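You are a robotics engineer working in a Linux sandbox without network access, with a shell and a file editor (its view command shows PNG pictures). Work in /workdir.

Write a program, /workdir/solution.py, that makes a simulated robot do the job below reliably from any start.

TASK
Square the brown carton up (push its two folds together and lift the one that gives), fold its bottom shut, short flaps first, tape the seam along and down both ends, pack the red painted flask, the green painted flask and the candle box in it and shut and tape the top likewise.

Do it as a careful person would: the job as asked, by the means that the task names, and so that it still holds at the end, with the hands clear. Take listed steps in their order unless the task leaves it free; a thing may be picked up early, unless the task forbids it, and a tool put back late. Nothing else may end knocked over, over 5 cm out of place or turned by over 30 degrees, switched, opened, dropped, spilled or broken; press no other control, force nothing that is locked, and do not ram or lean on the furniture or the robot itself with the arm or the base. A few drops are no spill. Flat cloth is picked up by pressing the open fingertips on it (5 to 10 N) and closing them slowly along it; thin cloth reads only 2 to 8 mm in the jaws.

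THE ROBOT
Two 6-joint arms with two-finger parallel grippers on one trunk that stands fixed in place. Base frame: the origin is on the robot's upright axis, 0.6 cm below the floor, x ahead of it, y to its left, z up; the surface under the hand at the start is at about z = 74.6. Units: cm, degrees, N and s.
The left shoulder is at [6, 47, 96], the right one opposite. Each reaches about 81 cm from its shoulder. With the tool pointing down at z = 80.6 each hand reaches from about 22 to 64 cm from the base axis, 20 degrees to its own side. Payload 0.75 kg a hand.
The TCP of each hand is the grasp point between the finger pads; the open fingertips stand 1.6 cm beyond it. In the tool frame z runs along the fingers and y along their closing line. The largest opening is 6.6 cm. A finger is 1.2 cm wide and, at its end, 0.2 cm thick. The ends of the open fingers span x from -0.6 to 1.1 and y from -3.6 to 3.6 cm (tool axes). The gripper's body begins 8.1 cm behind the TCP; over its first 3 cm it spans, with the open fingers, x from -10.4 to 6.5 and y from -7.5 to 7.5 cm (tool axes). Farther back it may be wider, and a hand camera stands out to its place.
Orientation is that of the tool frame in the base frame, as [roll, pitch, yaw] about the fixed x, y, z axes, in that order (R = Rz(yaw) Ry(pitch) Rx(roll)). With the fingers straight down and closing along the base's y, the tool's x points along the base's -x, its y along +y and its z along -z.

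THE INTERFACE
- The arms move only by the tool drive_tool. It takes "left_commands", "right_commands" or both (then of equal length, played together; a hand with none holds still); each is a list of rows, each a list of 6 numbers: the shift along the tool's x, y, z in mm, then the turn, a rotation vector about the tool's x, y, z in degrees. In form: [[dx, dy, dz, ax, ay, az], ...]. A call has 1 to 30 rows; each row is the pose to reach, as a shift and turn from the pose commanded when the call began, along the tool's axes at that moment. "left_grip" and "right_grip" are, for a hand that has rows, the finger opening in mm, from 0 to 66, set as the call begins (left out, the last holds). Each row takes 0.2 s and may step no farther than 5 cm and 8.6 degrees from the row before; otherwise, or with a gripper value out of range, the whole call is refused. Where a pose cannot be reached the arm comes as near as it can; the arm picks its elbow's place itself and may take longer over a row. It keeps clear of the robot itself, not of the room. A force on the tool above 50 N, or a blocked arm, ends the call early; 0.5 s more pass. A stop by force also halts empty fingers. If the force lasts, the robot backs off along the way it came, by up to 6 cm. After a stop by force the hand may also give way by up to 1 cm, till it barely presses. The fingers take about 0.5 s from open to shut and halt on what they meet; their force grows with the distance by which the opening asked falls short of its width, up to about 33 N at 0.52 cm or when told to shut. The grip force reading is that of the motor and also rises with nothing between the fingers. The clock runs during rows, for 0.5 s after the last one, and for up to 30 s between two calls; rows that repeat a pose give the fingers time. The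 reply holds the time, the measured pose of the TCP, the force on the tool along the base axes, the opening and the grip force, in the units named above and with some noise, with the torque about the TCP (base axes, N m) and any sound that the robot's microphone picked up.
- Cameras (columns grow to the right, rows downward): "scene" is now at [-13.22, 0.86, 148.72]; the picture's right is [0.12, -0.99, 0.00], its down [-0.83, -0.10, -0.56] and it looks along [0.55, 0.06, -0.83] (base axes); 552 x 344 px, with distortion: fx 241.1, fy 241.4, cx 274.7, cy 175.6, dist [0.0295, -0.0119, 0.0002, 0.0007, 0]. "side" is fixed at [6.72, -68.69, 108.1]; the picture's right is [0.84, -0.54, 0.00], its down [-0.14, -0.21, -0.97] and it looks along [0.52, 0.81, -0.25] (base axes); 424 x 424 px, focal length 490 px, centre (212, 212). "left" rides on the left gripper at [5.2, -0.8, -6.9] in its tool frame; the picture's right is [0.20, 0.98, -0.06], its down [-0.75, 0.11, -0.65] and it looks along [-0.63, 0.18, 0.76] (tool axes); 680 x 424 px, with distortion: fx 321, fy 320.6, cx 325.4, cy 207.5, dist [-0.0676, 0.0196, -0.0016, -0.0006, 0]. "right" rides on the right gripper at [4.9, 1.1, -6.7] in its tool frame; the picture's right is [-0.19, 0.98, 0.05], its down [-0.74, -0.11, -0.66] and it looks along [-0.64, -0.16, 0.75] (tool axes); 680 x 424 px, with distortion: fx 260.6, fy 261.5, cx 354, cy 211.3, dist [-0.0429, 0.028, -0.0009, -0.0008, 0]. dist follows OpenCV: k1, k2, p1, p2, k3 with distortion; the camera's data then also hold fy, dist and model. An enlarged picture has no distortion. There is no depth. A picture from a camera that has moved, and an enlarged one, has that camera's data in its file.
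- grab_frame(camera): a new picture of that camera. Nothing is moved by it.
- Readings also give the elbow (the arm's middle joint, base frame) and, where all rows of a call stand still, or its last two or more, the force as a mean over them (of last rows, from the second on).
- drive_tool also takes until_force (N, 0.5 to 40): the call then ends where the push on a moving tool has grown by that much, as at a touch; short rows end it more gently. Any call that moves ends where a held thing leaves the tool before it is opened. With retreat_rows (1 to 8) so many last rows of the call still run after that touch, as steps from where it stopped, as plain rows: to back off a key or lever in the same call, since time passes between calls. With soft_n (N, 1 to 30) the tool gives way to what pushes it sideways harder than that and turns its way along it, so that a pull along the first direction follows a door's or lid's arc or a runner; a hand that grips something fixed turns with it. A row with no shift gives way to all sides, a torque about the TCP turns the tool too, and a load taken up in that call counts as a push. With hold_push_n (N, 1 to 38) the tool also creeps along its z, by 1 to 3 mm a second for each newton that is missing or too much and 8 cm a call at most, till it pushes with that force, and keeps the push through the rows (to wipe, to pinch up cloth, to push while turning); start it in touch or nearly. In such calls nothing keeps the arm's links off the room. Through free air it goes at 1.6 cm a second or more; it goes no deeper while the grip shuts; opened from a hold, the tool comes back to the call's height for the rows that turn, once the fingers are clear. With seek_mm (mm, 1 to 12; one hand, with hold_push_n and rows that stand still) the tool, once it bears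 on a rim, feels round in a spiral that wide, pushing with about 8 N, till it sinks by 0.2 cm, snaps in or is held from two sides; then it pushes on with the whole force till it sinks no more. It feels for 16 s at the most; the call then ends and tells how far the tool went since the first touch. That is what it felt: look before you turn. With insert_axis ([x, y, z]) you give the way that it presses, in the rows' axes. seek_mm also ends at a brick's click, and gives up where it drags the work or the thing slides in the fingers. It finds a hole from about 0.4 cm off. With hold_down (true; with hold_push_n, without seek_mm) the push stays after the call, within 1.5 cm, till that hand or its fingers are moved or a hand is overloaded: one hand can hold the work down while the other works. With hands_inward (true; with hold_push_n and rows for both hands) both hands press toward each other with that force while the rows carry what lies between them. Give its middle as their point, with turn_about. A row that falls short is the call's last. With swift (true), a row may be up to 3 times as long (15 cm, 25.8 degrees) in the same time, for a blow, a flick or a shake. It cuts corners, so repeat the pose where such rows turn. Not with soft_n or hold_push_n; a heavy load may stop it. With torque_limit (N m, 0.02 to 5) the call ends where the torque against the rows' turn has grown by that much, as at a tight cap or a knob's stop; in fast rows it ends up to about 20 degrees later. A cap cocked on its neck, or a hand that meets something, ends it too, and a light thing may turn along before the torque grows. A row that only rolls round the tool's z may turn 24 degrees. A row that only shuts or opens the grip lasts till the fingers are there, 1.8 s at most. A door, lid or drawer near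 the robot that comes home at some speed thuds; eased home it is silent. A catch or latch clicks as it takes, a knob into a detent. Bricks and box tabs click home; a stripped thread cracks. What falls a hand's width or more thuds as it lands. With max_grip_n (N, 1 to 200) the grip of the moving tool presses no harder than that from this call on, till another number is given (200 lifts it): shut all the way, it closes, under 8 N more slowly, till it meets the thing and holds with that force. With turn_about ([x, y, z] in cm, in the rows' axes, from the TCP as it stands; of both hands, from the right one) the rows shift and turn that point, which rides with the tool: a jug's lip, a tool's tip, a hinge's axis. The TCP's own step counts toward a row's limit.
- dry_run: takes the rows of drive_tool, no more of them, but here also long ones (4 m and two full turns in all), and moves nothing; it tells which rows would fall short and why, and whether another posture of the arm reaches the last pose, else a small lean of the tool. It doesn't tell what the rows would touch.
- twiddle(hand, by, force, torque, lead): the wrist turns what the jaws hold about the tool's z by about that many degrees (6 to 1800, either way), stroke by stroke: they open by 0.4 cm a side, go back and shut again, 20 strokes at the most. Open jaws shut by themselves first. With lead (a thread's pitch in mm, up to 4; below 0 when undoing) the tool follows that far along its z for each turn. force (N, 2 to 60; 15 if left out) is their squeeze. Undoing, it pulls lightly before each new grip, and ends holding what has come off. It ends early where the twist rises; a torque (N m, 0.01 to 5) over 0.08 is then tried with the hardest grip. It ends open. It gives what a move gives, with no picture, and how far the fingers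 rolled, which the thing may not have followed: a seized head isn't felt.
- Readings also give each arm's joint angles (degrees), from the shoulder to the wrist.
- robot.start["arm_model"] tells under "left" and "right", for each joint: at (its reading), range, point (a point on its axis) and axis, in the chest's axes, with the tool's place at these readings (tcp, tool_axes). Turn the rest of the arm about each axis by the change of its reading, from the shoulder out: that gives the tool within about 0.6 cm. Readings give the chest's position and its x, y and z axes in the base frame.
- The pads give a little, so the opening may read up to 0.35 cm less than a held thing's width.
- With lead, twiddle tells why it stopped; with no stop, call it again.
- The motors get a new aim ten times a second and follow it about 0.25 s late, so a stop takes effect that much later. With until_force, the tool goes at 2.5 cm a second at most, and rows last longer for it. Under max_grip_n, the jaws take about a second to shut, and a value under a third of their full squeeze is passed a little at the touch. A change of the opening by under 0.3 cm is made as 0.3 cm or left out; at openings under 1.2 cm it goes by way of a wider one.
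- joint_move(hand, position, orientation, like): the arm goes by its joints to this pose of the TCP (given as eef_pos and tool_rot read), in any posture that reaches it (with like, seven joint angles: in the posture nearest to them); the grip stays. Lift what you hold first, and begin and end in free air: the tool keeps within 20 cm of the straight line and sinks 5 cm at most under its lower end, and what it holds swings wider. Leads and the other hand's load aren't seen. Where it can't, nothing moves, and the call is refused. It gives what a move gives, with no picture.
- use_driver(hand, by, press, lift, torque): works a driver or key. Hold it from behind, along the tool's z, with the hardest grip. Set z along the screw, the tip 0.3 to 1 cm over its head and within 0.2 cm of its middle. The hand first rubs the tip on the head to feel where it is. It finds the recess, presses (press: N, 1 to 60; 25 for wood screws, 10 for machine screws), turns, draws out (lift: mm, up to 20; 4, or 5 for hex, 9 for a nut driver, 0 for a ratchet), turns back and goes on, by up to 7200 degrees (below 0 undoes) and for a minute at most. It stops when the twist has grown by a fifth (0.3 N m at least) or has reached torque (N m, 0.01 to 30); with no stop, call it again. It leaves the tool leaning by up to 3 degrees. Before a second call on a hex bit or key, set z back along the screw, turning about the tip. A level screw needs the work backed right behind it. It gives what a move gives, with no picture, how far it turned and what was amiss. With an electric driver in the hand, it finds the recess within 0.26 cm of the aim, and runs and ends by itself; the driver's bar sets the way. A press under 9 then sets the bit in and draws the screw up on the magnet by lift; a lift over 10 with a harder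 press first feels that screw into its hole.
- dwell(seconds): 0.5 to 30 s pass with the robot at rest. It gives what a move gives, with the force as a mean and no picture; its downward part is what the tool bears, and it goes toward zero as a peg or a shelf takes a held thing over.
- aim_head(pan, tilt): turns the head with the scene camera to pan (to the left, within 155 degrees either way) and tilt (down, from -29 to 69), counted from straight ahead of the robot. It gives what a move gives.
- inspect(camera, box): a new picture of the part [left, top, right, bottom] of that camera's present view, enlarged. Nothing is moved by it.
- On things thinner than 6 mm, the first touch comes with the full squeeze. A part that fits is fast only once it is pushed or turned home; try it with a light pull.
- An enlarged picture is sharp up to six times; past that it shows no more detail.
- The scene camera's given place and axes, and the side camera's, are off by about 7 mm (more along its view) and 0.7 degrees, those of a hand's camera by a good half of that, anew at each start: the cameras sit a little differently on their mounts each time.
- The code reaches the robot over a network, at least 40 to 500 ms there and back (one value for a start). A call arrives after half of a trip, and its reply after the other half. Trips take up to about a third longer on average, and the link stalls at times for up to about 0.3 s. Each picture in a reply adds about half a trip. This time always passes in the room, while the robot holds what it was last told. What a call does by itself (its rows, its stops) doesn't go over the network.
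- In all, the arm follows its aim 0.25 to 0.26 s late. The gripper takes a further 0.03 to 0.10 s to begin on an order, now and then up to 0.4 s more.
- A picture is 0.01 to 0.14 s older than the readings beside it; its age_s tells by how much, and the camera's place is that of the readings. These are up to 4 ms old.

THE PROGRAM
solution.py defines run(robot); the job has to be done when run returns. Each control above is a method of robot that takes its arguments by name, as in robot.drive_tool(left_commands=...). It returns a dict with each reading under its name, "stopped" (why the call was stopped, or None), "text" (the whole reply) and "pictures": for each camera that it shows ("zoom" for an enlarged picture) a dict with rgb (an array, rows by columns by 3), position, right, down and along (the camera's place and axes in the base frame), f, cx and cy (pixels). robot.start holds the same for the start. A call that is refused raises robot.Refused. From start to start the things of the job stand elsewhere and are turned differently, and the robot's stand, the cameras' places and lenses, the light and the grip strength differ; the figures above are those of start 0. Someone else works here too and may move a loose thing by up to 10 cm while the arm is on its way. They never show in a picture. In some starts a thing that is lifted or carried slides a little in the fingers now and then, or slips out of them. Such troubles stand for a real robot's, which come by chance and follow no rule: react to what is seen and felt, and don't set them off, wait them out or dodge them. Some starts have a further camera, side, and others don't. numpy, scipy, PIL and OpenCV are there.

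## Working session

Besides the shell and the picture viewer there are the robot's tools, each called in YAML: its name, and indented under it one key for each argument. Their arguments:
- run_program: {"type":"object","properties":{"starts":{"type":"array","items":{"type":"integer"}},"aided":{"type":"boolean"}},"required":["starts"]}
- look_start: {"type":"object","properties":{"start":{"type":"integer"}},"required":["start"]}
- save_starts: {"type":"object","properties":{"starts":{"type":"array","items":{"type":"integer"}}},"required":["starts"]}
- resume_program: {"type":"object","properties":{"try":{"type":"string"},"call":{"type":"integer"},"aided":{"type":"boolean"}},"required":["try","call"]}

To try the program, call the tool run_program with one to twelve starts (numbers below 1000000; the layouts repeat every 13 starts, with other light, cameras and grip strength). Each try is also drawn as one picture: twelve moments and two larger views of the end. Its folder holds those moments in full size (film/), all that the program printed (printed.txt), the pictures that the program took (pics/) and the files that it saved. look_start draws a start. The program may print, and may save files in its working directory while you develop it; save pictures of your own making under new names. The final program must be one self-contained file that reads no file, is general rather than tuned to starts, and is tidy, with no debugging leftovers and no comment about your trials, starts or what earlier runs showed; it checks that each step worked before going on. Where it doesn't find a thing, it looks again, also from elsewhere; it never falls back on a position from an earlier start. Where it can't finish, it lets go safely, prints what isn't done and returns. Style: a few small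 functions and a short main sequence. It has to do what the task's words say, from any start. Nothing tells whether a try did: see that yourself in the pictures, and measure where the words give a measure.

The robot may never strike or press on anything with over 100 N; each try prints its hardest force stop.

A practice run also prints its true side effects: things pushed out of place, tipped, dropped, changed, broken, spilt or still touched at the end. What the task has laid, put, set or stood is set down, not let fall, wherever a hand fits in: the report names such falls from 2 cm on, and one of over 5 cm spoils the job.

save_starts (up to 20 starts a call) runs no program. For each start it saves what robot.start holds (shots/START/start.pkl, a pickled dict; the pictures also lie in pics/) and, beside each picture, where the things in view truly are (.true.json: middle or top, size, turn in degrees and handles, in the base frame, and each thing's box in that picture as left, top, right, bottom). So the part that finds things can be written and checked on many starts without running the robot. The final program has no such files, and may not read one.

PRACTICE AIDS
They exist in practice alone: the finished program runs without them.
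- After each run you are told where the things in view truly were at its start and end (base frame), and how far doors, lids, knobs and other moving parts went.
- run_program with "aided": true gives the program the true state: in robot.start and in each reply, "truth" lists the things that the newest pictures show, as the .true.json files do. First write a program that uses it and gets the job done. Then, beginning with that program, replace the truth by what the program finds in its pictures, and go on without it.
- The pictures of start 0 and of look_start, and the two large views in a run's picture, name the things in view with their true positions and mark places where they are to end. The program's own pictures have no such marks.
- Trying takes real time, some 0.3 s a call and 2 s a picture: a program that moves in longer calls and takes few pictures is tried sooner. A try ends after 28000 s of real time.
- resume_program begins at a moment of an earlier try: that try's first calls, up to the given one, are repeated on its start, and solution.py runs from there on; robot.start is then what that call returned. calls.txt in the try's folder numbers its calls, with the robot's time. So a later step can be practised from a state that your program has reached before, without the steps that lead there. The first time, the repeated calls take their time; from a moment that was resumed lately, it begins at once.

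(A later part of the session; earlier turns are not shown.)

```bash
cd /workdir && cat src/c_tape.py src/d_job.py src/z_run.py
```

```text
# ---------------------------------------------------------------- taping

GUN_GRIP = pose([-3.9, -1.87, -.5], rot(Y, -30) @ DOWN)  # leaning, so that the handle bears against the hand
ROLLER = np.array([14.2, -5.1, .1])
GUN_RESTS = [pose(height * Z, rot(Y, -pitch) @ rot(X, roll))  # on its proper side, on either edge and upside down
             for roll, pitch, height in ((0, 0, 2.9), (90, 7, 4.6), (-90, 23, 5.2), (180, 4, 2.6))]


class TapeGun:
    """The tape gun in the right hand."""

    def __init__(self, arms, eyes):
        self.arms, self.eyes, self.arm = arms, eyes, arms.arm["right"]
        self.home, self.taken = pose(), False  # where the gun belongs, and whether it has yet to go back
        self.grip = GUN_GRIP  # the TCP's pose in the gun's frame
        self.width = np.inf  # of the handle

    def held_at(self, grip):
        self.grip = grip
        self.arm.carry(self.home @ grip, 5, place(inv(grip), NONE), place(inv(grip), ROLLER))

    def take(self, gun, box):
        """Pick the gun up and bring it over the far end of the box."""
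        arms, G = self.arms, gun @ GUN_GRIP
        arms.hover("right", G, 8, right_grip=56)
        self.eyes.confirm("tape gun", gun_shape, gun, 19)
        if not self.taken and not is_near(self.home, gun, 3, 20):
            self.home = gun
        self.taken = True
        arms.rise("right", -7.7, .8)
        arms.grip("right", 0)
        if not 1.7 < arms.opening("right") < 2.7:
            raise Failed("the fingers missed the tape gun's handle")
        self.width = arms.opening("right")
        self.held_at(GUN_GRIP)
        arms.rise("right", 4)
        arms.hover("right", shift(G, 30 * Z), step=2.)
        arms.fly(right=self.at(box, -HALF[0] - 3.9, 4, 0), step=2., flip=False)
        self.sight()

    def put_back(self):
        if self.arm.load:
            self.arms.put_back("right")
            self.taken = False
        self.arms.park("right")

    def fetch(self, gun):
        """Drag the fallen gun to its place by its handle, and tip it a quarter turn toward its proper side."""
        arms, roll = self.arms, wrap(90 * round(heading(gun[2, 2:0:-1]) / 90))
        tipped, up = {0: (0, 0), 90: (35, 3), -90: (-35, 3), -180: (-95, 4.3)}[roll]
        home = shift(self.home @ pose(R=rot(X, roll)), (gun - self.home)[2, 3] * Z)
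        way = [gun, *(shift(blend(gun, home, k), Z) for k in np.linspace(0, 1, 9))]
        way += [self.home @ pose(up * Z, rot(X, a)) for a in np.linspace(roll, tipped, 4)[1:]]
        handle = pose([-7, -1.75, 0], rot(X, -roll))
        grips = [tips(handle, -1.3 * Z, 0, lean, turn) for lean in range(-50, 51, 10) for turn in (0, 180)]
        way = max(([T @ grip for T in way] for grip in grips), key=lambda way: best_leeway("right", way))
        log('# fetch', roll, [round(best_leeway("right", [T @ inv(way[0]) @ gun @ g if 0 else T @ inv(inv(gun) @ way[0]) @ g for T in way])) for g in grips])
        arms.fly(right=[shift(way[0], 18 * Z)] + way, right_grip=66)
        arms.move(right=[way[0] @ pose(-5 * Z), way[0]], step=1.)
        arms.grip("right", 0)
        dbg(f'fetch {arms.opening("right")}')
        if not 1.7 < arms.opening("right") < 3.8:
            raise Failed("the fingers missed the tape gun's handle")
        arms.move(right=way[1:], step=.8, turn=3., push={"right": 3 * Z})
        dbg('tipped')
        arms.move(right=way[-1])
        arms.grip("right", 66)
        dbg('let go')
        arms.move(right=[way[-1] @ pose(-6 * Z), shift(way[-1] @ pose(-6 * Z), 12 * Z)], step=1.)
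        arms.park("right")

    def sight(self):
        """See how the gun sits in the fingers."""
        if self.arms.opening("right") < 1:
            raise Failed("the tape gun has slipped out of the fingers")
        self.width = min(self.width, self.arms.opening("right"))
        grip = inv(self.eyes.held(gun_shape(), self.arms.at("right"), inv(self.grip)))
        log('# grip change', fm((inv(GUN_GRIP) @ grip)[:3, 3]), fm(rotvec((inv(GUN_GRIP) @ grip)[:3, :3])))
        self.held_at(grip if is_near(GUN_GRIP, grip, 12, 30) else GUN_GRIP)
        if not is_near(GUN_GRIP, grip, 6, 20):
            raise Failed("the tape gun has turned in the fingers")

    def is_pried(self):
        """Whether the handle twists the jaws apart, so that pushing harder would be of no use."""
        return self.arms.opening("right") > self.width + .065

    def at(self, box, s, z, lean):
        """TCP pose with the roller's axis at s along the seam and z over the creases, the gun leaning forward."""
        R = rot(Y, lean) @ np.c_[-Z, -X, Y]
        return box @ pose([s, 0, z] - R @ ROLLER, R) @ self.grip

    def press(self, box, normal, spot, push):
        """Take the roller to a spot and follow the face till it bears; gives the box frame as felt, or None."""
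        arms, felt = self.arms, box
        for _ in range(5):
            arms.move(arms.goal("left") if "left" in push else None, self.at(felt, *spot), push=push, step=.4)
            log(f'  p {SPY.n} z{spot[1]:.0f} felt {(felt-JOB.box)[:3,3]@normal:.1f} miss {fm(box[:3,:3].T@arms.miss("right"))} F {real_force():.1f} {slip()} G{arms.now["right_grip_force"]} {SPY.snd}') if abs(normal[2])<.5 else 0
            if self.is_pried():
                return felt
            miss = arms.miss("right") @ normal
            felt = shift(felt, miss * normal)
            if norm(felt - box) > 4 or norm(arms.miss("right")) > 3.5:
                return None
            if abs(miss) < .35:
                return felt
        return None

    def roll(self, box, normal, first, last, pieces=1):
        """Roll along a face, listening for the tape to run."""
        arms, on_top, R = self.arms, normal[2] > 0, box[:3, :3]
        marks, normal, felt = np.linspace(first, last, pieces + 1), R @ normal, box

        def lift(*spots):
            way = [self.at(box, *spots[0])] + [self.at(shift(box, 1.5 * normal), *p) for p in spots]
            if felt is None:
                way[0] = shift(arms.goal("right"), arms.miss("right"))
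                way[0] = shift(way[0], (way[1] - way[0])[:3, 3] @ normal * normal)
            arms.move(None if on_top else arms.goal("left"), way, push={"left": -HOLD_DOWN * Z}, step=.7)

        for a, b in zip(marks, marks[1:]):
            for aside, harder in (0, 1), (0, 1.2), (1.3, 1.1), (-1.3, 1.1):
                heard, force = len(arms.heard), harder * (R @ [1.2, 0, -7.5] if on_top else -5.1 * normal)
                push = {"right": force} if on_top else {"right": force, "left": -.6 * force - HOLD_DOWN * Z}
                if not self.arm.force.any():
                    felt = shift(box, aside * R[:, 1])
                    arms.move(right=self.at(felt, *a), step=.6)
                    felt = self.press(felt, normal, a, push)
                if felt is not None:
                    felt = self.press(felt, normal, b, push)
                dbg(f'roll {fm(b,0)} {aside} felt {felt is not None and fm(R.T@(felt-JOB.box)[:3,3])} miss {fm(R.T@arms.miss("right"))} F {real_force():.1f}', False)
                if felt is not None and ("rip" in arms.heard[heard:] or (self.is_pried() and not on_top)):
                    break
                lift(b, a)
                self.sight()
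            else:
                if on_top:
                    raise Failed("the tape did not stick")
        lift(last)

    def tape(self, box):
        """One strip up the far end, along the seam and down the near end; tells whether it is unbroken."""
        def hover(*points):
            arms.move(right=[self.at(box, *p) for p in points], step=.8)

        arms = self.arms
        end, top, back, along, ahead = HALF[0] + BOARD / 2 + 1.2, BOARD / 2 + 1.2, -8, -15, 60
        hover((-end - 2, -4, back))
        self.roll(box, -X, (-end, -4, back), (-end, -.5, back))
        heard = len(arms.heard)
        hover((-end - .5, top + 1.5, back), (-8.4, top + 1.5, along))
        self.sight()
        self.roll(box, Z, (-8.4, top, along), (.3, top, along), 3)
        lift_left(arms, box)
        self.roll(box, Z, (.3, top, along), (8.8, top, along), 3)
        arms.fly(right=self.at(box, end + 1.2, top + 1, ahead), step=1., point=self.arm.point, flip=True)
        hover((end + 1.2, -1.6, ahead))
        dbg('corner')
        hold_down(arms, tips(box, [3, -3.5, BOARD / 2], 165, 14))
        corner = len(arms.heard)
        self.roll(box, X, (end, -1.6, ahead), (end, -5.1, ahead))
        hover((end + 2, -4, ahead))
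        lift_left(arms, box)
        hover((end + 6, top + 6, 45))
        dbg('cut')
        return "snap" not in arms.heard[heard:corner + 1]


def tape_shows(view, box, spots=block(range(-9, 10, 2), [0], [BOARD / 2]), contrast=.22):
    """Whether each spot of the seam is more orange than the card beside it."""
    orange = np.log((view.rgb[..., 0] + .02) / (view.rgb[..., 2] + .02))
    on, beside = (np.median([sample(orange, view.project(place(box, spots + y * Y))) for y in ys], axis=0)
                  for ys in ((-1, 0, 1), (-5, -4, 4, 5)))
    seen('tape ' + fm(on - beside, 2).replace('0.', '.'), view, partial(box_shape, 90), box, SHUT, 0)
    return on - beside > contrast


def count_gaps(arms, eyes, box):
    """At how many spots no tape is seen: along the seam, down the near end and down the far end."""
    end, above = block([HALF[0] + BOARD / 2], [0], [-1, -2.7, -4.4]), eyes.scene(box[:3, 3], 15)
    arms.fly(right=tips(box, [-21, 17, 6], -52, 20), right_grip=66)
    behind = eyes.hand("right")
    arms.park("right")
    shows = tape_shows(above, box), tape_shows(above, box, end, .06), tape_shows(behind, box, end * [-1, 1, 1], .06)
    return [np.sum(~spots) for spots in shows]

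# ---------------------------------------------------------------- the job

UP, SPLAYED, SHUT, SPRUNG = (90, 0, 0, 0), (90, -51, 0, 0), (90, 90, 90, 90), (90, 52, 52, 87)
ITEMS = {  # shape, colour, height of its middle, width, and its place in the box
    "red flask": (partial(flask_shape, red), red, 2.2, 5.7, (-5.6, .5, 30)),
    "green flask": (partial(flask_shape, green), green, 2.2, 5.7, (1.1, .2, 8)),
    "candle box": (candles_shape, pale, 2.05, 4.5, (-2.3, 3.3, 20))}


def box_shape(under, shear, right, left, ends):
    """The standing carton in its box frame, by the angles of its walls and upper flaps."""
    return [(brown, place(pose(-WALL / 2 * Z, rot(X, 90)), carton(shear, (right, ends, left, ends), [under] * 4)))]


class Job:
    """The steps of the job; each looks first, and can be begun again after it failed."""

    def __init__(self, robot):
        self.troubles = Failed, robot.Refused
        self.arms = Arms(robot)
        self.eyes = Eyes(self.arms)
        self.gun = TapeGun(self.arms, self.eyes)
        self.flat = self.spot = self.box = None
        self.height = ON_FLAPS
        self.places, self.sizes, self.lifted = {}, dict.fromkeys(ITEMS, 0.), set()  # of the things to be packed

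    def attempt(self, step, hands=tuple(SIDE)):
        """Do a step; if it fails, draw these hands back and begin it again."""
        for tries_left in 3, 2, 1, 0:
            try:
                return step()
            except self.troubles as trouble:
                failed(trouble)
                self.retreat(hands)
                if not tries_left:
                    raise Failed(trouble)
                print(f"Trying again at {self.arms.now['time_s']:.0f} s: {trouble}.")

    def retreat(self, hands):
        """Let go of the work, put back what is carried and take the hands away."""
        arms = self.arms
        for _ in range(4):
            with suppress(*self.troubles):
                for hand in hands:
                    arms.ease_off(hand)
                for hand in hands:
                    arms.back_off(hand)
                for hand in hands:
                    if arms.arm[hand].load:
                        arms.put_back(hand)
                    arms.park(hand)
                return
        raise Failed("the hands can't be drawn back")

    def on_table(self, x, y, z):
        return pose([x, y, self.spot[2, 3] + z])

    def see_lying(self, *shears):
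        self.flat, (shear,) = self.eyes.find("carton", lying_shape, self.flat, 18, 42, np.c_[list(shears)], [10])
        return shear

    def see_box(self, *states):
        shape = partial(box_shape, 0 if self.height == ON_FLAPS else 90)
        self.box, angles = self.eyes.find("box", shape, self.box, 17, 42, states, [4, 8, 8, 3])
        return angles

    def see_item(self, name):
        """Pose, width and parts of a thing that is to be packed."""
        shape, _, height, width, _ = ITEMS[name]
        guess, T = self.on_table(46, 24, height), None
        if name not in self.lifted:
            with suppress(Failed):
                T, (self.sizes[name],) = self.eyes.find(name, shape, guess, 8, 180, [[0]], [.06])
        size = self.sizes[name]
        if T is None:
            T = self.eyes.find_askew(name, "left", partial(shape, size), [guess], 18)
        self.places[name] = T[:3, 3]
        return T, width * (1 + size), [place(T, part) for _, parts in shape(size) for part in parts]

    def see_gaps(self, name):
        """Pose and width of an item, and (gap to the later items, side) for its tighter and its wider side."""
        item, width, _ = self.see_item(name)
        others = [part for other in [*ITEMS][[*ITEMS].index(name) + 1:] for part in self.see_item(other)[2]]
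        log('# gaps', fm(sorted(gap_beside(item, side * width / 2, others) for side in (1, -1))))
        return item, width, *sorted((gap_beside(item, side * width / 2, others), side) for side in (1, -1))

    def survey(self):
        self.arms.park(*SIDE, left_grip=66, right_grip=66)
        ahead = pose([43, -11, 74.6 + FLAT], rot(Z, -90))
        flat, (_, up) = self.eyes.find("carton", lying_shape, ahead, 18, 60, [(2, 0)], [.1, 2])
        self.flat = self.eyes.calibrate(shift(flat, up * Z))
        self.spot = pose([41, -4.5, self.flat[2, 3] - FLAT], rot(Z, 146))  # where both arms reach the box well

    def make_room(self):
        """Slide the flat carton to where the fingers get at both its folds."""
        for cm in 2.2, 2.2, 3:
            goal = roomy_place(self.eyes, self.flat)
            if is_near(goal, self.flat, cm, 8):
                return
            slide_flat(self.arms, self.flat, goal)
            self.see_lying(2)

    def square(self):
        hooks = cycle([-.1, -.25, .1])
        for enough in [87] * 5 + [83] * 3:
            shear = self.see_lying(2, 25, 55, 88)
            if shear > enough:
                stand_up(self.arms, self.flat @ lying(shear), self.spot)
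                self.box = shift(self.spot, self.height * Z)
                return
            if shear < 10:
                self.make_room()
                crack_open(self.arms, self.flat, next(hooks))
            else:
                push_square(self.arms, self.flat, shear)
        raise Failed("the carton does not stay square")

    def centre(self, *states):
        """Look at the box, and bring it back to its spot if it has strayed."""
        for _ in range(4):
            angles, aim = self.see_box(*states), shift(self.spot, self.height * Z)
            if is_near(aim, self.box, 2.5, 6):
                return angles
            turn = wrap(heading((inv(self.box) @ aim)[:3, 0]) + 60) - 60
            if turn < -110:
                aim = aim @ pose(R=rot(Z, -turn / 2))
            (drag_box if angles[2] < 20 else spin)(self.arms, self.box, aim)
            self.box = aim
        return self.see_box(*states)

    def fold(self, right):
        """Fold the upper flaps as far as they aren't yet; the left hand then holds them."""
        begun = [(90, a, left, ends) for a in {right, right / 4} for left, ends in ((0, 0), (0, 55), (45, 85))]
        _, right, left, _ = self.centre(*begun, SPRUNG, SHUT)
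        if left < 20:
            crease_short_flaps(self.arms, self.box)
            self.centre(*begun)
            hold_short_flaps(self.arms, self.box)
            crease_left_flap(self.arms, self.box)
        before = self.box
        if min(left, right) < 80:
            fold_long_flaps(self.arms, self.box, 15 - min(right, 52))
        else:
            hold_down(self.arms, straddle(self.box, 7))
        self.see_box(SHUT)
        if not is_near(before, self.box, 4, 12):
            raise Failed("the box has slid away under the hands")

    def fetch_gun(self):
        """If the tape gun has fallen, bring it back to its place."""
        rests = [self.on_table(52, -32, 0) @ T for T in GUN_RESTS]
        for _ in range(6):
            if not self.gun.taken:
                return
            gun = self.eyes.find_askew("tape gun", "right", partial(gun_shape, True), rests, 30)
            self.gun.taken = not is_near(self.gun.home, gun, 4, 22)
            if self.gun.taken:
                self.gun.fetch(gun)
        raise Failed("the tape gun does not stay on its proper side")

    def take_gun(self):
        self.gun.take(self.eyes.find("tape gun", gun_shape, self.on_table(46, -42, 2.9), 19)[0], self.box)

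    def shut(self, right):
        """Fold the upper flaps and tape them; a strip that breaks or has gaps gets another over it."""
        for strip in range(4):
            self.fetch_gun()
            self.fold(right)
            mark('tape')
            self.attempt(self.take_gun, ["right"])
            unbroken = self.gun.tape(self.box)
            self.attempt(self.gun.put_back, ["right"])
            self.see_box(SHUT, SPRUNG)
            top, near, far = count_gaps(self.arms, self.eyes, self.box)
            if (unbroken or strip) and top + near + far <= strip // 2:
                return
            print('# another strip', top, near, far, unbroken)
            if far > near and top < 3:  # the gun presses better on the near end, so the box is to be turned round
                self.box = self.box @ pose(R=rot(Z, 180))
        raise Failed("the tape has gaps")

    def is_bottom_up(self):
        self.see_box(SHUT)
        return tape_shows(self.eyes.scene(self.box[:3, 3], 15), self.box).mean() > .75

    def turn_over(self):
        self.fetch_gun()
        self.spot[1, 3] = -3.3
        if self.is_bottom_up():
            roll_over(self.arms, shift(self.box, -8.3 * Z), shift(self.spot, (8.3 + BOARD / 2) * Z))
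        if self.is_bottom_up():
            raise Failed("the box is still bottom up")
        self.height = ON_BOTTOM
        self.box = shift(self.spot, self.height * Z)

    def pick(self, name):
        item, width, tight, wide = self.see_gaps(name)
        if wide[0] < 2.6:
            other = self.see_item("green flask")[0]
            draw_aside(self.arms, self.box, other, -2.2 * np.sign(place(inv(other), item[:3, 3])[1]))
            item, width, tight, wide = self.see_gaps(name)
        spare = min(2.7 - tight[0], wide[0] - 2.7)
        if spare > .9:
            draw_aside(self.arms, self.box, item, spare * wide[1])
            item, width, tight, wide = self.see_gaps(name)
        inward = place(inv(item), np.mean([*self.places.values()], axis=0))[1]  # away from the tray's rim
        sides = sorted([tight, wide], key=lambda side: side[1] * inward) if tight[0] > 2.5 else [tight]
        way = max((way_to_item(self.box, item, width, *side) for side in sides),
                  key=lambda way: min(15, leeway("left", way, False)))
        self.arms.hover("left", way[-1], 9, left_grip=66)
        self.eyes.confirm(name, ITEMS[name][0], item, 8)
        grip_item(self.arms, way, width)
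        if self.eyes.slid_by(ITEMS[name][0], item) > 1.6:
            raise Failed("the fingers hold it off its middle")

    def pack(self, name):
        _, colour, _, _, slot = ITEMS[name]
        if self.centre(UP, SPLAYED)[1] > -35:
            splay_flap(self.arms, self.box)
            self.centre(SPLAYED)
        mark('pick')
        if not is_inside(self.arms, self.eyes, self.box, colour):
            self.pick(name)
            self.lifted.add(name)
            put_item(self.arms, self.box, *slot)
            if not is_inside(self.arms, self.eyes, self.box, colour):
                raise Failed("it is not to be seen in the box")

    def steps(self):
        return [("find the carton", self.survey), ("square it up", self.square),
                ("shut and tape the bottom", partial(self.shut, UP[1])), ("turn it over", self.turn_over),
                *((f"pack the {name}", partial(self.pack, name)) for name in ITEMS),
                ("shut and tape the top", partial(self.shut, SPLAYED[1])), ("put the tape gun back", self.fetch_gun)]


def run(robot):
    try:
        job = Job(robot)
    except robot.Refused as trouble:
        print(f"Could not begin: {trouble}. Nothing is done.")
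        return
    steps = job.steps()
    for i, (name, step) in enumerate(steps):
        try:
            job.attempt(step)
        except Failed as trouble:
            print(f"Could not {name}: {trouble}. Not done: {', '.join(name for name, _ in steps[i:])}.")
            return
    print("The box is packed, and taped shut at the bottom and the top.")
```

```bash
cd /workdir && cat src/a_base.py
```

```text
import re
from contextlib import suppress
from functools import partial
from itertools import cycle

import cv2
import numpy as np
from scipy.ndimage import gaussian_filter1d, map_coordinates
from scipy.optimize import least_squares
from scipy.spatial.transform import Rotation

# ---------------------------------------------------------------- geometry (cm, degrees, N)

X, Y, Z = np.eye(3)
NONE = np.zeros(3)
DOWN = np.diag([-1., 1, -1])
TIP = 1.6  # fingertips beyond the TCP
HAND = [(0, 3.6, TIP), (0, -3.6, TIP), (0, 7.5, -8), (0, -7.5, -8), (6.5, 0, -7), (-12, 0, -8)]  # its outmost points
inv, norm = np.linalg.inv, np.linalg.norm


class Failed(Exception):
    """A step could not be done."""


def cosd(a):
    return np.cos(np.radians(a))


def sind(a):
    return np.sin(np.radians(a))


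def wrap(a, period=360):
    return (a + period / 2) % period - period / 2


def heading(v):
    return np.degrees(np.arctan2(v[1], v[0]))


def rot(axis, a):
    return cv2.Rodrigues(np.radians(a) / norm(axis) * np.asarray(axis, float))[0]


def rotvec(R):
    return Rotation.from_matrix(R).as_rotvec(degrees=True)


def turned(v):
    return cv2.Rodrigues(np.radians(np.asarray(v, float)))[0]


def pose(p=NONE, R=np.eye(3)):
    T = np.eye(4)
    T[:3, :3], T[:3, 3] = R, p
    return T


def place(T, points):
    return np.asarray(points, float) @ T[:3, :3].T + T[:3, 3]


def shift(T, d):
    return pose(d) @ T


def blend(A, B, k):
    return pose(A[:3, 3] + k * (B - A)[:3, 3], A[:3, :3] @ turned(k * rotvec(A[:3, :3].T @ B[:3, :3])))


def nudge(v):
    return pose(v[:3], turned(v[3:6]))


def is_near(A, B, cm, degrees):
    change = inv(A) @ B
    return np.hypot(norm(change[:3, 3]) / cm, norm(rotvec(change[:3, :3])) / degrees) < 1


def tips(frame, p, toward, tilt, roll=0):
    """TCP pose with the fingertips at p of a frame, pointing toward a heading, tilted from straight down."""
    return frame @ pose(p, rot(Z, toward) @ rot(Y, -tilt) @ DOWN @ rot(Z, roll)) @ pose(-TIP * Z)


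# ---------------------------------------------------------------- the arms

SIDE = {"left": 1, "right": -1}
SHOULDER = {hand: np.array([6, 47 * s, 96.]) for hand, s in SIDE.items()}
UPPER, FORE, PALM, KINK = 30.58, 30., 20., 11.25
LOW = np.array([-175, -104, 22, -175, -105, -175.])
HIGH = np.array([175, 70, 178, 175, 126, 175.])
PLAY = np.array([.12, .84, .52, .27, .27, .25])  # how far friction leaves each joint behind
SAG = np.array([0, .6, .45, .65, .4, 0])  # droop for 30 cm of lever
STIFF = np.array([130, 400, 400, 120, 120, 15.])  # N cm a degree


def chain(hand, q):
    """TCP pose for six joint angles, and a point and the axis of each joint."""
    s, S = SIDE[hand], SHOULDER[hand]
    A = rot(Z, -s * q[0])
    E = S + UPPER * (A @ rot(Y, q[1] + KINK))[:, 2]
    C = A @ rot(Y, q[1] + q[2])
    W = E + FORE * C[:, 2]
    D = C @ rot(Z, -s * q[3])
    G = D @ rot(Y, q[4]) @ rot(Z, -s * q[5])
    axes = [-s * Z, A[:, 1], A[:, 1], -s * C[:, 2], D[:, 1], -s * G[:, 2]]
    return pose(W + PALM * G[:, 2], G), np.array([S, S, E, W, W, W]), np.array(axes)


def forward(hand, q):
    return chain(hand, q)[0]


def inverse(hand, T, flip=False):
    """Joint angles for a TCP pose; flip takes the posture with the wrist bent the other way."""
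    s = SIDE[hand]
    w = T[:3, 3] - PALM * T[:3, 2] - SHOULDER[hand]
    d = min(norm(w), UPPER + FORE - .01)
    rise = np.degrees(np.arctan2(norm(w[:2]), w[2]) - np.arccos((UPPER**2 + d * d - FORE**2) / (2 * UPPER * d)))
    bend = 180 - np.degrees(np.arccos((UPPER**2 + FORE**2 - d * d) / (2 * UPPER * FORE)))
    M = (rot(Z, heading(w)) @ rot(Y, rise + bend)).T @ T[:3, :3]
    a, b, c = heading(M[:, 2]), np.degrees(np.arccos(np.clip(M[2, 2], -1, 1))), heading([-M[2, 0], M[2, 1]])
    if flip:
        a, b, c = wrap(a + 180), -b, wrap(c + 180)
    return np.array([-s * heading(w), rise - KINK, bend + KINK, -s * a, b, -s * c])


def reach(hand, q, aim, point=NONE, least=LOW[1:3]):
    """Joint angles that bring a point of the tool to an aim while the wrist joints stay as in q."""
    q = q.copy()
    for _ in range(8):
        T, points, axes = chain(hand, q)
        J = np.radians(np.cross(axes[:3], place(T, point) - points[:3])).T
        q[:3] += np.linalg.solve(J.T @ J + 1e-3 * np.eye(3), J.T @ (aim - place(T, point)))
        q[1:3] = np.maximum(q[1:3], least)
    return q


def leeway(hand, way, flip):
    """Degrees by which a row of poses keeps off the joint limits."""
    Q = np.array([inverse(hand, T, flip) for T in way])
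    if len(Q) > 1 and abs(np.diff(Q, axis=0)).max() > 150:
        return -99.
    return min((Q - LOW).min(), (HIGH - Q).min())


def best_leeway(hand, way):
    """Leeway in the better posture, also from the straight wrist."""
    return min(max(leeway(hand, way, False), leeway(hand, way, True)), *(inverse(hand, T)[4] - 5 for T in way))


class Arm:
    """What is known of one arm and what it was last told."""

    def __init__(self, hand):
        self.hand = hand
        self.zero = np.zeros(6)  # true minus read joint angles
        self.play = np.zeros(6)  # side of its friction band that each joint is on
        self.force = NONE  # push on the work
        self.goal = self.sent = None
        self.carry()

    def carry(self, home=None, load=0., middle=NONE, point=TIP * Z):
        """Note what is held: the TCP pose that sets it back, its weight, its middle and its working point."""
        self.home, self.load, self.middle, self.point = home, load, middle, point

    def command(self, q):
        """Pose to ask for so that the soft joints end up at q while they bear their loads."""
        q = q - self.zero
        T, points, axes = chain(self.hand, q)

        def torque(at, force):
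            return (np.cross(at - points, force) * axes).sum(1)

        mass = np.array([(T[:3, 3] + points[3]) / 2] * 3 + [T[:3, 3]] * 3)
        loads = torque(place(T, self.point), self.force) + torque(place(T, self.middle), self.load * Z)
        q = q + SAG * torque(mass, Z) / 30 + loads / STIFF + self.play * PLAY
        return forward(self.hand, q.clip(LOW + 1, HIGH - 1))


class Arms:
    """Moves the hands through true poses, making up for joint offsets, friction and give."""

    def __init__(self, robot):
        self.robot, self.heard = robot, []
        self.arm = {hand: Arm(hand) for hand in SIDE}
        self.now = robot.dwell(seconds=.5)
        for hand in SIDE:
            self.restart(hand)
            self.anchor(hand)

    def read(self, hand):
        return np.delete(self.now[hand + "_joint angles"], 2)

    def at(self, hand):
        return forward(hand, self.read(hand) + self.arm[hand].zero)

    def goal(self, hand):
        return forward(hand, self.arm[hand].goal)

    def miss(self, hand):
        """From where the working point of the tool should be to where it is."""
        return place(self.at(hand) - self.goal(hand), self.arm[hand].point)

    def expect(self, trouble, *hands):
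        """Hands that press on the work stay near their aim as long as the work is where it should be."""
        if any(norm(self.miss(hand)) > 1.5 for hand in hands):
            raise Failed(trouble)

    def opening(self, hand):
        return self.now[hand + "_grip_width"]

    def restart(self, hand):
        """Go on from where the hand has stopped."""
        arm = self.arm[hand]
        arm.force, arm.play = NONE, np.zeros(6)
        arm.goal, arm.sent = self.read(hand) + arm.zero, forward(hand, self.read(hand))

    def anchor(self, hand):
        """Give the present goal as an absolute pose, so that later rows count from a known one."""
        arm = self.arm[hand]
        T = arm.command(arm.goal)
        angles = Rotation.from_matrix(T[:3, :3]).as_euler("xyz", degrees=True)
        self.now = self.robot.joint_move(hand=hand, position=T[:3, 3].tolist(), orientation=angles.tolist(),
                                         like=np.insert(arm.goal - arm.zero, 2, 0).tolist())
        arm.sent = T

    def drive(self, rows, **options):
        """Play rows of (joint angles, push) for one hand or both."""
        count = max(map(len, rows.values()))
        if any(((q < LOW - 7) | (q > HIGH + 7)).any() for way in rows.values() for q, _ in way):
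            raise Failed("the place is out of reach")
        for first in range(0, count, 30):
            for hand, way in rows.items():
                arm, commands = self.arm[hand], []
                back = inv(arm.sent)
                for i in range(first, min(first + 30, count)):
                    q, arm.force = way[min(i, len(way) - 1)]
                    arm.play = np.clip(arm.play + np.clip((q - arm.goal) / .1, -1.4, 1.4), -1, 1)
                    arm.goal, arm.sent = q, arm.command(q)
                    step = back @ arm.sent
                    commands.append([*map(float, 10 * step[:3, 3]), *map(float, rotvec(step[:3, :3]))])
                options[hand + "_commands"] = commands
            self.now = self.robot.drive_tool(**options)
            self.heard += re.findall(r"\w+", " ".join(re.findall(r"^heard:(.*)", self.now["text"], re.M)))
            if self.now["stopped"] or "out of reach" in self.now["text"]:
                raise Failed(self.now["stopped"] or "the place is out of reach")

    def move(self, left=None, right=None, step=2., turn=5., push=None, hold=0, **options):
        """Go in straight lines through one pose or a list; push gives a hand's force, for all or for each."""
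        ways = {h: np.reshape(w, (-1, 4, 4)) for h, w in (("left", left), ("right", right)) if w is not None}
        forces = {h: np.reshape((push or {}).get(h, NONE), (-1, 3)) for h in ways}
        last = {h: (self.goal(h), self.arm[h].force) for h in ways}
        rows = {h: [] for h in ways}
        for i in range(max(map(len, ways.values()))):
            aims = {h: (ways[h][:i + 1][-1], forces[h][:i + 1][-1]) for h in ways}
            count = 1
            for h, (T, force) in aims.items():
                change = inv(last[h][0]) @ T
                length = norm(change[:3, 3]) + norm(force - last[h][1]) / 4
                count = max(count, int(np.ceil(max(length / step, norm(rotvec(change[:3, :3])) / turn))))
            for h, (T, force) in aims.items():
                for k in np.linspace(0, 1, count + 1)[1:]:
                    q = inverse(h, blend(last[h][0], T, k), self.arm[h].goal[4] < 0)
                    rows[h].append((q, last[h][1] + k * (force - last[h][1])))
            last = aims
        self.drive({h: way + way[-1:] * hold for h, way in rows.items()}, **options)

    def sweep(self, hand, T, flip, point, step):
        """Rows that take a point of the tool straight to its place in T while the wrist joints turn evenly."""
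        start, end = self.arm[hand].goal, inverse(hand, T, flip)
        a, b = place(self.goal(hand), point), place(T, point)
        count = int(max(norm(b - a) / step, abs(end - start).max() / (3 * step))) + 1
        least = np.min([[-20, LOW[2] + 6], start[1:3], end[1:3]], axis=0)
        while count < 200:
            way = [reach(hand, start + k * (end - start), a + k * (b - a), point, least)
                   for k in np.linspace(0, 1, count + 1)]
            turns = [forward(hand, q)[:3, :3] for q in way]
            if max(norm(rotvec(A.T @ B)) for A, B in zip(turns, turns[1:])) < 6.5:
                return [(q, NONE) for q in way[1:]]
            count += count // 4 + 1
        raise Failed("the place is out of reach")

    def fly(self, left=None, right=None, step=3., point=NONE, flip=None, **options):
        """Go through free air to the first of some poses, in the posture that suits them all."""
        rows = {}
        for hand, way in (("left", left), ("right", right)):
            if way is not None:
                way = np.reshape(way, (-1, 4, 4))
                better = leeway(hand, way, False) < min(15, leeway(hand, way, True) - 1)
                rows[hand] = self.sweep(hand, way[0], better if flip is None else flip, point, step)
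                if rows[hand][-1][0][4] * self.arm[hand].goal[4] < 0:  # only exact rows pass the straight wrist
                    with suppress(self.robot.Refused):
                        self.anchor(hand)
        self.drive(rows, **options)
        for hand in rows:
            if (abs(self.read(hand) + self.arm[hand].zero - self.arm[hand].goal) > [2, 4, 6, 20, 20, 20]).any():
                self.anchor(hand)

    def hover(self, hand, T, height=0., **options):
        """Go to where the hand gets to T by sinking, which works with a straight wrist too."""
        flip = abs(inverse(hand, T)[3]) > 90
        q = reach(hand, inverse(hand, T, flip), T[:3, 3] + height * Z)
        self.fly(**{hand: forward(hand, q)}, flip=flip, **options)

    def rise(self, hand, height, step=.7):
        """Go straight up or down with the wrist joints still."""
        way = self.goal(hand)[:3, 3] + np.linspace(NONE, height * Z, int(abs(height) / step) + 2)[1:]
        self.drive({hand: [(reach(hand, self.arm[hand].goal, p), NONE) for p in way]})

    def grip(self, hand, mm):
        self.drive({hand: [(self.arm[hand].goal, self.arm[hand].force)] * 4}, **{hand + "_grip": min(mm, 66)})

    def put_back(self, hand):
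        """Set what the hand carries down where it came from."""
        arm = self.arm[hand]
        self.hover(hand, pose([41, 41 * SIDE[hand], 109], arm.home[:3, :3]), step=2.)
        self.hover(hand, arm.home, 4, step=2.)
        for _ in range(4):
            if self.at(hand)[2, 3] < self.goal(hand)[2, 3] + 1.2:  # else it bears on the table already
                self.rise(hand, -1, .6)
        arm.carry()
        self.rise(hand, 0)
        self.grip(hand, 10 * self.opening(hand) + 28)
        self.rise(hand, 10, 2.)

    def ease_off(self, hand):
        """Stop pushing and let go of anything that isn't carried."""
        if self.opening(hand) < 1:
            self.arm[hand].carry()
        self.restart(hand)
        self.anchor(hand)
        if not self.arm[hand].load and self.opening(hand) > .12:
            self.grip(hand, 10 * self.opening(hand) + 20)

    def back_off(self, hand):
        """Draw the hand back and up, as far as it reaches well."""
        T = self.goal(hand)
        way = [shift(T, d * (Z - T[:3, 2]) / norm(Z - T[:3, 2])) for d in range(2, 16, 2)]
        self.move(**{hand: [T] + [T for T in way if inverse(hand, T)[2] > 50]}, step=1.)

    def park(self, *hands, **options):
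        """Take the hands out of the head camera's view of the work."""
        self.fly(**{h: pose([32, 40 * SIDE[h], 108], DOWN) for h in hands}, **options)
```

```bash
cd /workdir && cat src/b_vision.py
```

```text
# ---------------------------------------------------------------- seeing

HALF = np.array([10.18, 7.68])  # the middle planes of the carton's walls
BOARD, FLAP, WALL = .36, 7.6, 9.1
ON_FLAPS, ON_BOTTOM = WALL + FLAP, WALL + BOARD / 2  # height of the upper creases over the table


def camera_pose(picture):
    return pose(picture["position"], np.c_[picture["right"], picture["down"], picture["along"]])


class View:
    """A picture, freed of distortion and colour cast, with the pose of its camera."""

    def __init__(self, picture, T):
        f, rgb = picture["f"], picture["rgb"]
        self.pose = T
        self.K = np.array([[f, 0, picture["cx"] - .5], [0, picture.get("fy") or f, picture["cy"] - .5], [0, 0, 1]])
        if picture.get("dist") is not None:
            rgb = cv2.undistort(rgb, self.K, np.array(picture["dist"], float))
        rgb = cv2.GaussianBlur(rgb.astype(np.float32), (0, 0), .8)
        self.rgb = rgb / np.median(rgb[rgb[..., 2] >= np.percentile(rgb[..., 2], 85)], axis=0)

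    def project(self, points):
        p = place(inv(self.pose), points) @ self.K.T
        return p[..., :2] / np.maximum(p[..., 2:], 1)


def sample(image, at):
    return map_coordinates(image, [at[..., 1], at[..., 0]], order=1, cval=np.nan)


def ramp(value, low, high):
    return np.clip((value - low) / (high - low), 0, 1)


def brown(view):
    """How much each pixel looks like card; nan where the dark robot hides the scene."""
    r, _, b = view.rgb.transpose(2, 0, 1)
    warm = (r - b) / (r + b + .08)
    robot = cv2.morphologyEx(np.uint8((r < .42) & (warm < .12)), cv2.MORPH_OPEN, np.ones((7, 7)))
    return np.where(cv2.dilate(robot, np.ones((7, 7))), np.nan, ramp(warm, .06, .2))


def block(x, y, z):
    return np.array(np.meshgrid(x, y, z), float).reshape(3, -1).T


def outline(view, parts, gap=5):
    """Points on the outline of some convex parts, as weights of their corners, and their outward normals."""
    uv = view.project(np.vstack(parts))
    ends = np.cumsum([0] + [len(part) for part in parts])
    hulls = [a + cv2.convexHull(np.float32(uv[a:b]), returnPoints=False).ravel() for a, b in zip(ends, ends[1:])]
    first, second = np.concatenate(hulls), np.concatenate([np.roll(hull, -1) for hull in hulls])
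    length = norm(uv[second] - uv[first], axis=1) + 1e-6
    normals = (uv[second] - uv[first]) @ [[0, -1], [1, 0]] / length[:, None]
    way = np.r_[0, np.cumsum(length.clip(0, 100 * gap))]
    k, side = np.modf(np.interp(np.arange(gap / 2, way[-1], gap), way, np.arange(len(way))))
    side, corners = side.astype(int), np.eye(len(uv))
    weights = corners[first[side]] * (1 - k[:, None]) + corners[second[side]] * k[:, None]
    free = np.ones(len(side), bool)
    for out in .2, 4:
        beyond = (weights @ uv + out * normals[side]) @ normals.T - (uv[first] * normals).sum(1)
        free &= np.maximum.reduceat(beyond, np.cumsum([0] + [len(h) for h in hulls[:-1]]), axis=1).min(1) > 0
    return weights[free], normals[side][free]


def search(shots, shapes, guess, within, turns, step):
    """Pose on the table, near a guess, at which the shapes' outlines best divide their colours from the rest."""
    steps = np.arange(-within, within + .01, step)
    shifts, best = block(steps, steps, [0]), (-np.inf, guess)
    for a in turns:
        T, score = pose(guess[:3, 3], rot(Z, a) @ guess[:3, :3]), 1
        for (view, colour), parts in zip(shots, shapes):
            weights, normals = outline(view, [place(T, part) for part in parts], 8)
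            uv = view.project(weights @ place(T, np.vstack(parts)) + shifts[:, None])
            margin = .8 * step * view.K[0, 0] / norm(guess[:3, 3] - view.pose[:3, 3]) * normals
            contrast = np.nan_to_num(sample(colour, uv - margin) - sample(colour, uv + margin))
            score = score * np.maximum(contrast.mean(1), .01)
        if score.max() > best[0]:
            best = score.max(), shift(T, shifts[score.argmax()])
    return best[1]


def edges(view, colour, parts, width):
    """Outline points with an edge of the colour within some pixels, those edges, and how many points are in view."""
    weights, normals = outline(view, parts)
    uv, steps = view.project(weights @ np.vstack(parts)), np.linspace(-width, width, 33)
    lines = sample(colour, uv[:, None] + steps[:, None] * normals[:, None])
    drop = np.nan_to_num(-gaussian_filter1d(lines, 2, order=1, mode="nearest", truncate=2.5))
    drop *= 40 / width * np.hypot(width / 8, 1.2)
    peak = drop * (abs(np.arange(33) - drop.argmax(1)[:, None]) < 8)
    peak = np.maximum(peak - .7 * drop.max(1, keepdims=True), 0) + 1e-9
    found, shown = drop.max(1) > .2, max(np.isfinite(lines.sum(1)).sum(), .3 * len(lines), 1)
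    return weights[found], normals[found], (uv + (peak @ steps / peak.sum(1))[:, None] * normals)[found], shown


def refine(shots, model, x, scatter, widths, middle=None):
    """Parameters that lay a model's outlines on the edges in (view, colour) shots, and how well each then fits."""
    middle = x if middle is None else middle
    for width in widths:
        pairs = [(view, *edges(view, colour, parts, width)) for (view, colour), parts in zip(shots, model(x))]

        def misses(x):
            return [((view.project(weights @ np.vstack(parts)) - uv) * normals).sum(1)
                    for (view, weights, normals, uv, _), parts in zip(pairs, model(x))]

        for _ in range(3):
            trust = 1 / np.hypot(width / 4, np.concatenate(misses(x))) / 3
            x = least_squares(lambda x: np.r_[trust * np.concatenate(misses(x)), (x - middle) / scatter], x,
                              method="lm", max_nfev=len(x) + 2).x
    return x, np.array([(abs(miss) < 1.5).sum() / pair[-1] for miss, pair in zip(misses(x), pairs)])


def carton(shear=90, top=(0, 0, 0, 0), bottom=(0, 0, 0, 0)):
    """The panels of the carton about its middle: x runs along the long walls and y toward the top flaps."""
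    up, parts = 7.5 * np.array([cosd(shear), 0, sind(shear)]), []
    for i, (middle, turn) in enumerate(((-up, 0), (10 * X, shear), (up, 180), (-10 * X, 180 + shear))):
        half, height = (7.5, 4.2) if i % 2 else (10, WALL / 2)
        wall, board = pose(middle, rot(Y, -turn)) @ pose(-BOARD / 2 * Z), [-BOARD / 2, BOARD / 2]
        parts.append(place(wall, block([-half, half], [-height, height], board)))
        for end, angle in (1, top[i]), (-1, bottom[i]):
            flap = block([.3 - half, half - .3], [0, end * FLAP], board)
            parts.append(place(wall @ pose(end * height * Y, rot(X, end * angle)), flap))
    return np.array(parts)


def card(view):
    """Lit and shaded card alike against the pale table; finer than brown, but less choosy."""
    return 0 * brown(view) + view.rgb @ [2, 0, -3]


def red(view):
    return ramp(view.rgb @ [1, -2, 1] / (view.rgb[..., 0] + .1), .15, .55)


def green(view):
    return ramp(view.rgb @ [-1, 1, 0] / (view.rgb[..., 1] + .1), -.05, .25)


def yellow(view):
    return ramp(view.rgb @ [0, 1, -1] / (view.rgb[..., 1] + .1), .3, .55)


def tan(view):
    return 1.5 * (np.log(view.rgb[..., 1] + .1) + brown(view))


def white(view):
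    return 2.5 * view.rgb[..., 0].clip(.7, 1.2)


def pale(view):
    return np.float32(view.rgb[..., 2] > np.maximum(.7, .75 * view.rgb[..., 0]))


def ring(x, y, z, square=1.):
    """Corners of an oval across the x axis."""
    c = np.c_[cosd(np.arange(0, 360, 15)), sind(np.arange(0, 360, 15))]
    return np.c_[np.full(24, x), np.sign(c) * abs(c)**square * [y, z]]


def gun_shape(fallen=False):
    hub, *roll = (ring(z, r, r)[:, ::-1] + [3.7, 1, 0] for z, r in ((2.4, 3.72), (2.4, 5.7), (-2.4, 5.7)))
    handle = np.vstack([ring(x, 1.05, 1.62, .3) for x in (-15, -2.35)]) + [0, -1.75, 0]
    return [(brown, [np.vstack(roll), handle]) if fallen else (red, [hub]), (red, [handle])]


def flask_shape(paint, size=0.):
    body = np.vstack([ring(-1.1, 2.6, 1.45, .7), ring(2.2, 2.6, 1.45, .7), ring(3.2, 2.3, 1.3, .8), ring(4.1, 1, .9)])
    neck = np.vstack([ring(3.5, .85, .85), ring(5, .85, .85)])
    k = [1 + size, 1 + size, 1]
    return [(paint, [k * body, k * neck]), (tan, [k * block([-6.1, -1.2], [-2.85, 2.85], [1.2])])]


def candles_shape(size=0.):
    k = [1 + size, 1 + size, 1]
    return [(colour, [k * block([-4.5, 4.5], [-2.25, y], [1.6])]) for colour, y in ((yellow, -1.27), (white, 2.25))]


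def locate(view, shape, guess, within, turn, sizes=(), scatter=(), step=.6):
    """Pose and sizes of a thing on the table and how well it fits; shape(*sizes) gives its (colour, parts)."""
    colours, parts = zip(*shape(*sizes))
    shots = [(view, colour(view)) for colour in colours]
    found = search(shots, parts, guess, within, range(-turn, turn + 1, 6), step)

    def at(x):
        return pose(found[:3, 3] + [x[0], x[1], 0], rot(Z, x[2]) @ found[:3, :3])

    def model(x):
        return [[place(at(x), part) for part in parts] for _, parts in shape(*x[3:])]

    x, share = refine(shots, model, np.r_[NONE, sizes], np.r_[2, 2, 8, scatter], (20 * step, 12 * step, 5, 3))
    return at(x), x[3:], share.min()


def merit(view, shape, T, sizes, share):
    """How good a fit is, by its edges and by the area of its colour that it takes in."""
    (colour, parts), mask = shape(*sizes)[0], np.zeros(view.rgb.shape[:2], np.uint8)
    for part in parts:
        cv2.fillConvexPoly(mask, cv2.convexHull(np.int32(view.project(place(T, part)))), 1)
    return share * np.nansum(2 * colour(view)[mask > 0] - 1)**3


class Eyes:
    """The cameras, with what has been learnt about their mounts."""

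    def __init__(self, arms):
        self.arms, self.robot = arms, arms.robot
        self.error = {camera: np.zeros(6) for camera in ("scene", *SIDE)}
        self.robot.aim_head(pan=0, tilt=52)
        self.wide = self.robot.grab_frame(camera="scene")["pictures"]["scene"]

    def scene(self, centre, radius):
        """Enlarged picture from the head of what lies around a point."""
        wide = View(self.wide, camera_pose(self.wide))
        size = np.array(wide.rgb.shape[1::-1])
        half = radius * wide.K[0, 0] / norm(centre - wide.pose[:3, 3]) * size / size[1]
        box = np.clip(wide.project(centre) + [-half, half], 0, size)
        picture = self.robot.inspect(camera="scene", box=[int(v) for v in box.ravel()])["pictures"]["zoom"]
        return View(picture, wide.pose @ nudge(self.error["scene"]) @ inv(wide.pose) @ camera_pose(picture))

    def hand(self, hand):
        picture = self.robot.grab_frame(camera=hand)["pictures"][hand]
        mount = inv(forward(hand, self.arms.read(hand))) @ camera_pose(picture)
        return View(picture, self.arms.at(hand) @ mount @ nudge(self.error[hand]))

    def find(self, name, shape, guess, radius, turn=180, options=((),), scatter=()):
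        """Pose and sizes of a thing round about a guess, seen from the head or else from a hand."""
        hand = "left" if guess[1, 3] > 10 else "right"
        within, step = max(15, 30 - radius), np.clip(radius / 16, .6, 1)
        for camera in "scene", "scene", hand:
            if camera == hand:
                self.arms.fly(**{hand: view_poses(hand, guess[:3, 3] + 4 * Z, 1, 14), hand + "_grip": 66})
            view = self.hand(hand) if camera == hand else self.scene(guess[:3, 3], radius + 10)
            T, sizes, share = max((locate(view, shape, guess, within, turn, sizes, scatter, step) for sizes in options),
                                  key=lambda fit: merit(view, shape, *fit))
            if camera == hand:
                self.arms.park(hand)
            else:
                view = self.scene(place(T, np.vstack(shape(*sizes)[0][1])).mean(0), radius)
                T, sizes, share = locate(view, shape, T, 0, 0, sizes, scatter, step)
            seen(name, view, shape, T, sizes, share)
            if share > .35:
                return T, sizes
        raise Failed(f"the {name} is not to be seen")

    def find_askew(self, name, hand, shape, guesses, radius):
        """Pose of a thing that may have fallen, seen by a hand from several sides; guesses are ways it may lie."""
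        above, views = self.scene(guesses[0][:3, 3], radius), []
        starts, _, shares = zip(*(locate(above, shape, T, radius + 4, 180, step=radius / 30) for T in guesses))
        for where in view_poses(hand, starts[np.argmax(shares)][:3, 3], 4, ON_FLAPS + 1):
            self.arms.fly(**{hand: where, hand + "_grip": 66})
            views.append(self.hand(hand))
        self.arms.park(hand)
        shots, shape = [(view, colour(view)) for view in views for colour, _ in shape()], shape()
        scatter, widths = np.array([2, 2, 1, 15, 15, 15]), (20, 12, 8, 5, 3)

        def model(T, x):
            return [[place(T @ nudge(x), part) for part in parts] for _, parts in shape] * len(views)

        fits = [(T, *refine(shots, partial(model, T), np.r_[z * Z, lean, 0], scatter, widths, 0 * scatter))
                for T in starts for *lean, z in block([-14, 0, 14], [-14, 0, 14], [0, 1])]
        T, x, share = max(fits, key=lambda fit: fit[2].sum())
        seen_all(name, above, views, shape, T, x, share, fits, shares)
        if share.mean() < .35:
            raise Failed(f"the {name} is not to be seen")
        return T @ nudge(x)

    def confirm(self, name, shape, T, radius):
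        """Look whether a thing has been moved while the arm was on its way."""
        found, _, share = locate(self.scene(T[:3, 3], radius + 10), shape, T, 12, 180, step=np.clip(radius / 16, .6, 1))
        log('# confirm', fm((found - T)[:2, 3]), f'{share:.2f}')
        if share > .3 and not is_near(T, found, 1.5, 12):
            raise Failed(f"the {name} has been moved")

    def slid_by(self, shape, item):
        """How far an item between the left fingers lies, along its length, from where it was."""
        (colour, (part, *_)), view = shape()[0], self.hand("left")
        x, aside = np.arange(-9, 9, .25), place(inv(item), self.arms.at("left")[:3, 3])[1]
        ridge = place(item, block(x, [part[:, 1].mean() + aside], [part[:, 2].max()]))
        shows = np.nan_to_num(sample(colour(view), view.project(ridge)) - .4)
        fits = {d: shows[(x - d > min(part[:, 0])) & (x - d < max(part[:, 0]))].mean() for d in x[abs(x) < 5]}
        seen_grip(view, item, max(fits, key=fits.get), max(fits.values()))
        return abs(max(fits, key=fits.get)) if max(fits.values()) > .2 else 0

    def held(self, shape, hand, guess):
        """Pose in the tool frame of a pinched thing, which may have slid or swivelled between the pads."""
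        view = self.scene((hand @ guess)[:3, 3], 20)

        def model(x):
            return [[place(hand @ nudge(x) @ guess, part) for part in parts] for _, parts in shape]

        shots, scatter = [(view, colour(view)) for colour, _ in shape], np.array([.8, .1, .8, .5, 8, .5])
        x, share = max((refine(shots, model, np.r_[NONE, swivel * Y], scatter, (40, 24, 14, 8, 4, 3))
                        for swivel in (0, 25, -25)), key=lambda fit: fit[1].sum())
        seen('gun ' + fm(x) + ' ' + fm(share, 2), view, lambda: shape, hand @ nudge(x) @ guess, (), share.max())
        return nudge(x) @ guess if share.max() > .3 else guess

    def calibrate(self, flat):
        """Learn the joint offsets and the cameras' errors from all-round pictures of the flat carton."""
        looks = [("scene", None, self.scene(flat[:3, 3], 18))]
        for hand in SIDE:
            for T in view_poses(hand, flat[:3, 3], 10):
                self.arms.fly(**{hand: T}, step=4.)
                looks.append((hand, self.arms.read(hand), self.hand(hand)))
            self.arms.park(hand)
        parts, head = carton(2), camera_pose(self.wide)
        of_arm = [.8, .4, .4, 2.5, 2.5, 2.5, .35, .35, .5, .35, .35, .35]
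        scatter = np.r_[3, 3, 3, .01, .01, 5, [.7] * 6, of_arm, of_arm]

        def model(x):
            moved, scene, *hands = x.reshape(6, 6)
            for camera, q, view in looks:
                zero, mount = hands[:2] if camera == "left" else hands[2:]
                if camera == "scene":
                    true = head @ nudge(scene) @ inv(head) @ view.pose
                else:
                    true = forward(camera, q + zero) @ inv(forward(camera, q)) @ view.pose @ nudge(mount)
                yield place(view.pose @ inv(true) @ flat @ nudge(moved), parts)

        x = 0 * scatter
        for colour, widths in (brown, (64, 40, 24, 14, 8)), (card, (5, 3)):
            x, share = refine([(view, colour(view)) for *_, view in looks], model, x, scatter, widths, 0 * scatter)
        print('# cal', fm(np.sort(share)[:5]), 'dq', fm(x[12:18]), fm(x[24:30]))
        if np.sort(share)[3] < .5 or share[0] < .5:
            raise Failed("the pictures of the flat carton do not agree")
        moved, self.error["scene"], left, self.error["left"], right, self.error["right"] = x.reshape(6, 6)
        for hand, zero in zip(SIDE, (left, right)):
            arm = self.arms.arm[hand]
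            arm.zero, arm.goal = zero, arm.goal + zero
        return flat @ nudge(moved)


def view_poses(hand, centre, count, height=0.):
    """Some widely differing TCP poses from which a hand's camera sees a point, all of the hand a height above it."""
    own, poses = heading(SHOULDER[hand] - centre), []
    for side, zenith, roll in block(range(-60, 61, 20), [5, 20, 35, 50], range(-150, 151, 30)):
        R = rot(Z, own + side + 180) @ rot(Y, -zenith) @ DOWN @ rot(Z, roll)
        T = pose(centre - 34 * R[:, 2], R @ rot(Y, 28)) @ pose([-5, 0, 7])
        q, (x, _, z) = inverse(hand, T), place(T, HAND).T
        off_work = T[2, 3] > centre[2] + 16 and T[0, 3] < centre[0] + 10 and min(z) > centre[2] + height
        off_body = all((x > 13) | (z > 91))
        if off_work and off_body and leeway(hand, [T], False) > 16 and 50 < q[2] < 155 and q[4] > 21:
            poses.append((q, T))
    if not poses:
        raise Failed("the hand's camera can't get a view of the place")
    chosen = [min(poses, key=lambda p: norm(p[0][[3, 5]]))]
    while len(chosen) < count:
        chosen.append(max(poses, key=lambda p: min(norm((p[0] - q) * [2, 2, 2, 1, 1.5, .7]) for q, _ in chosen)))
    return [T for _, T in sorted(chosen, key=lambda p: p[0][5])]
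```

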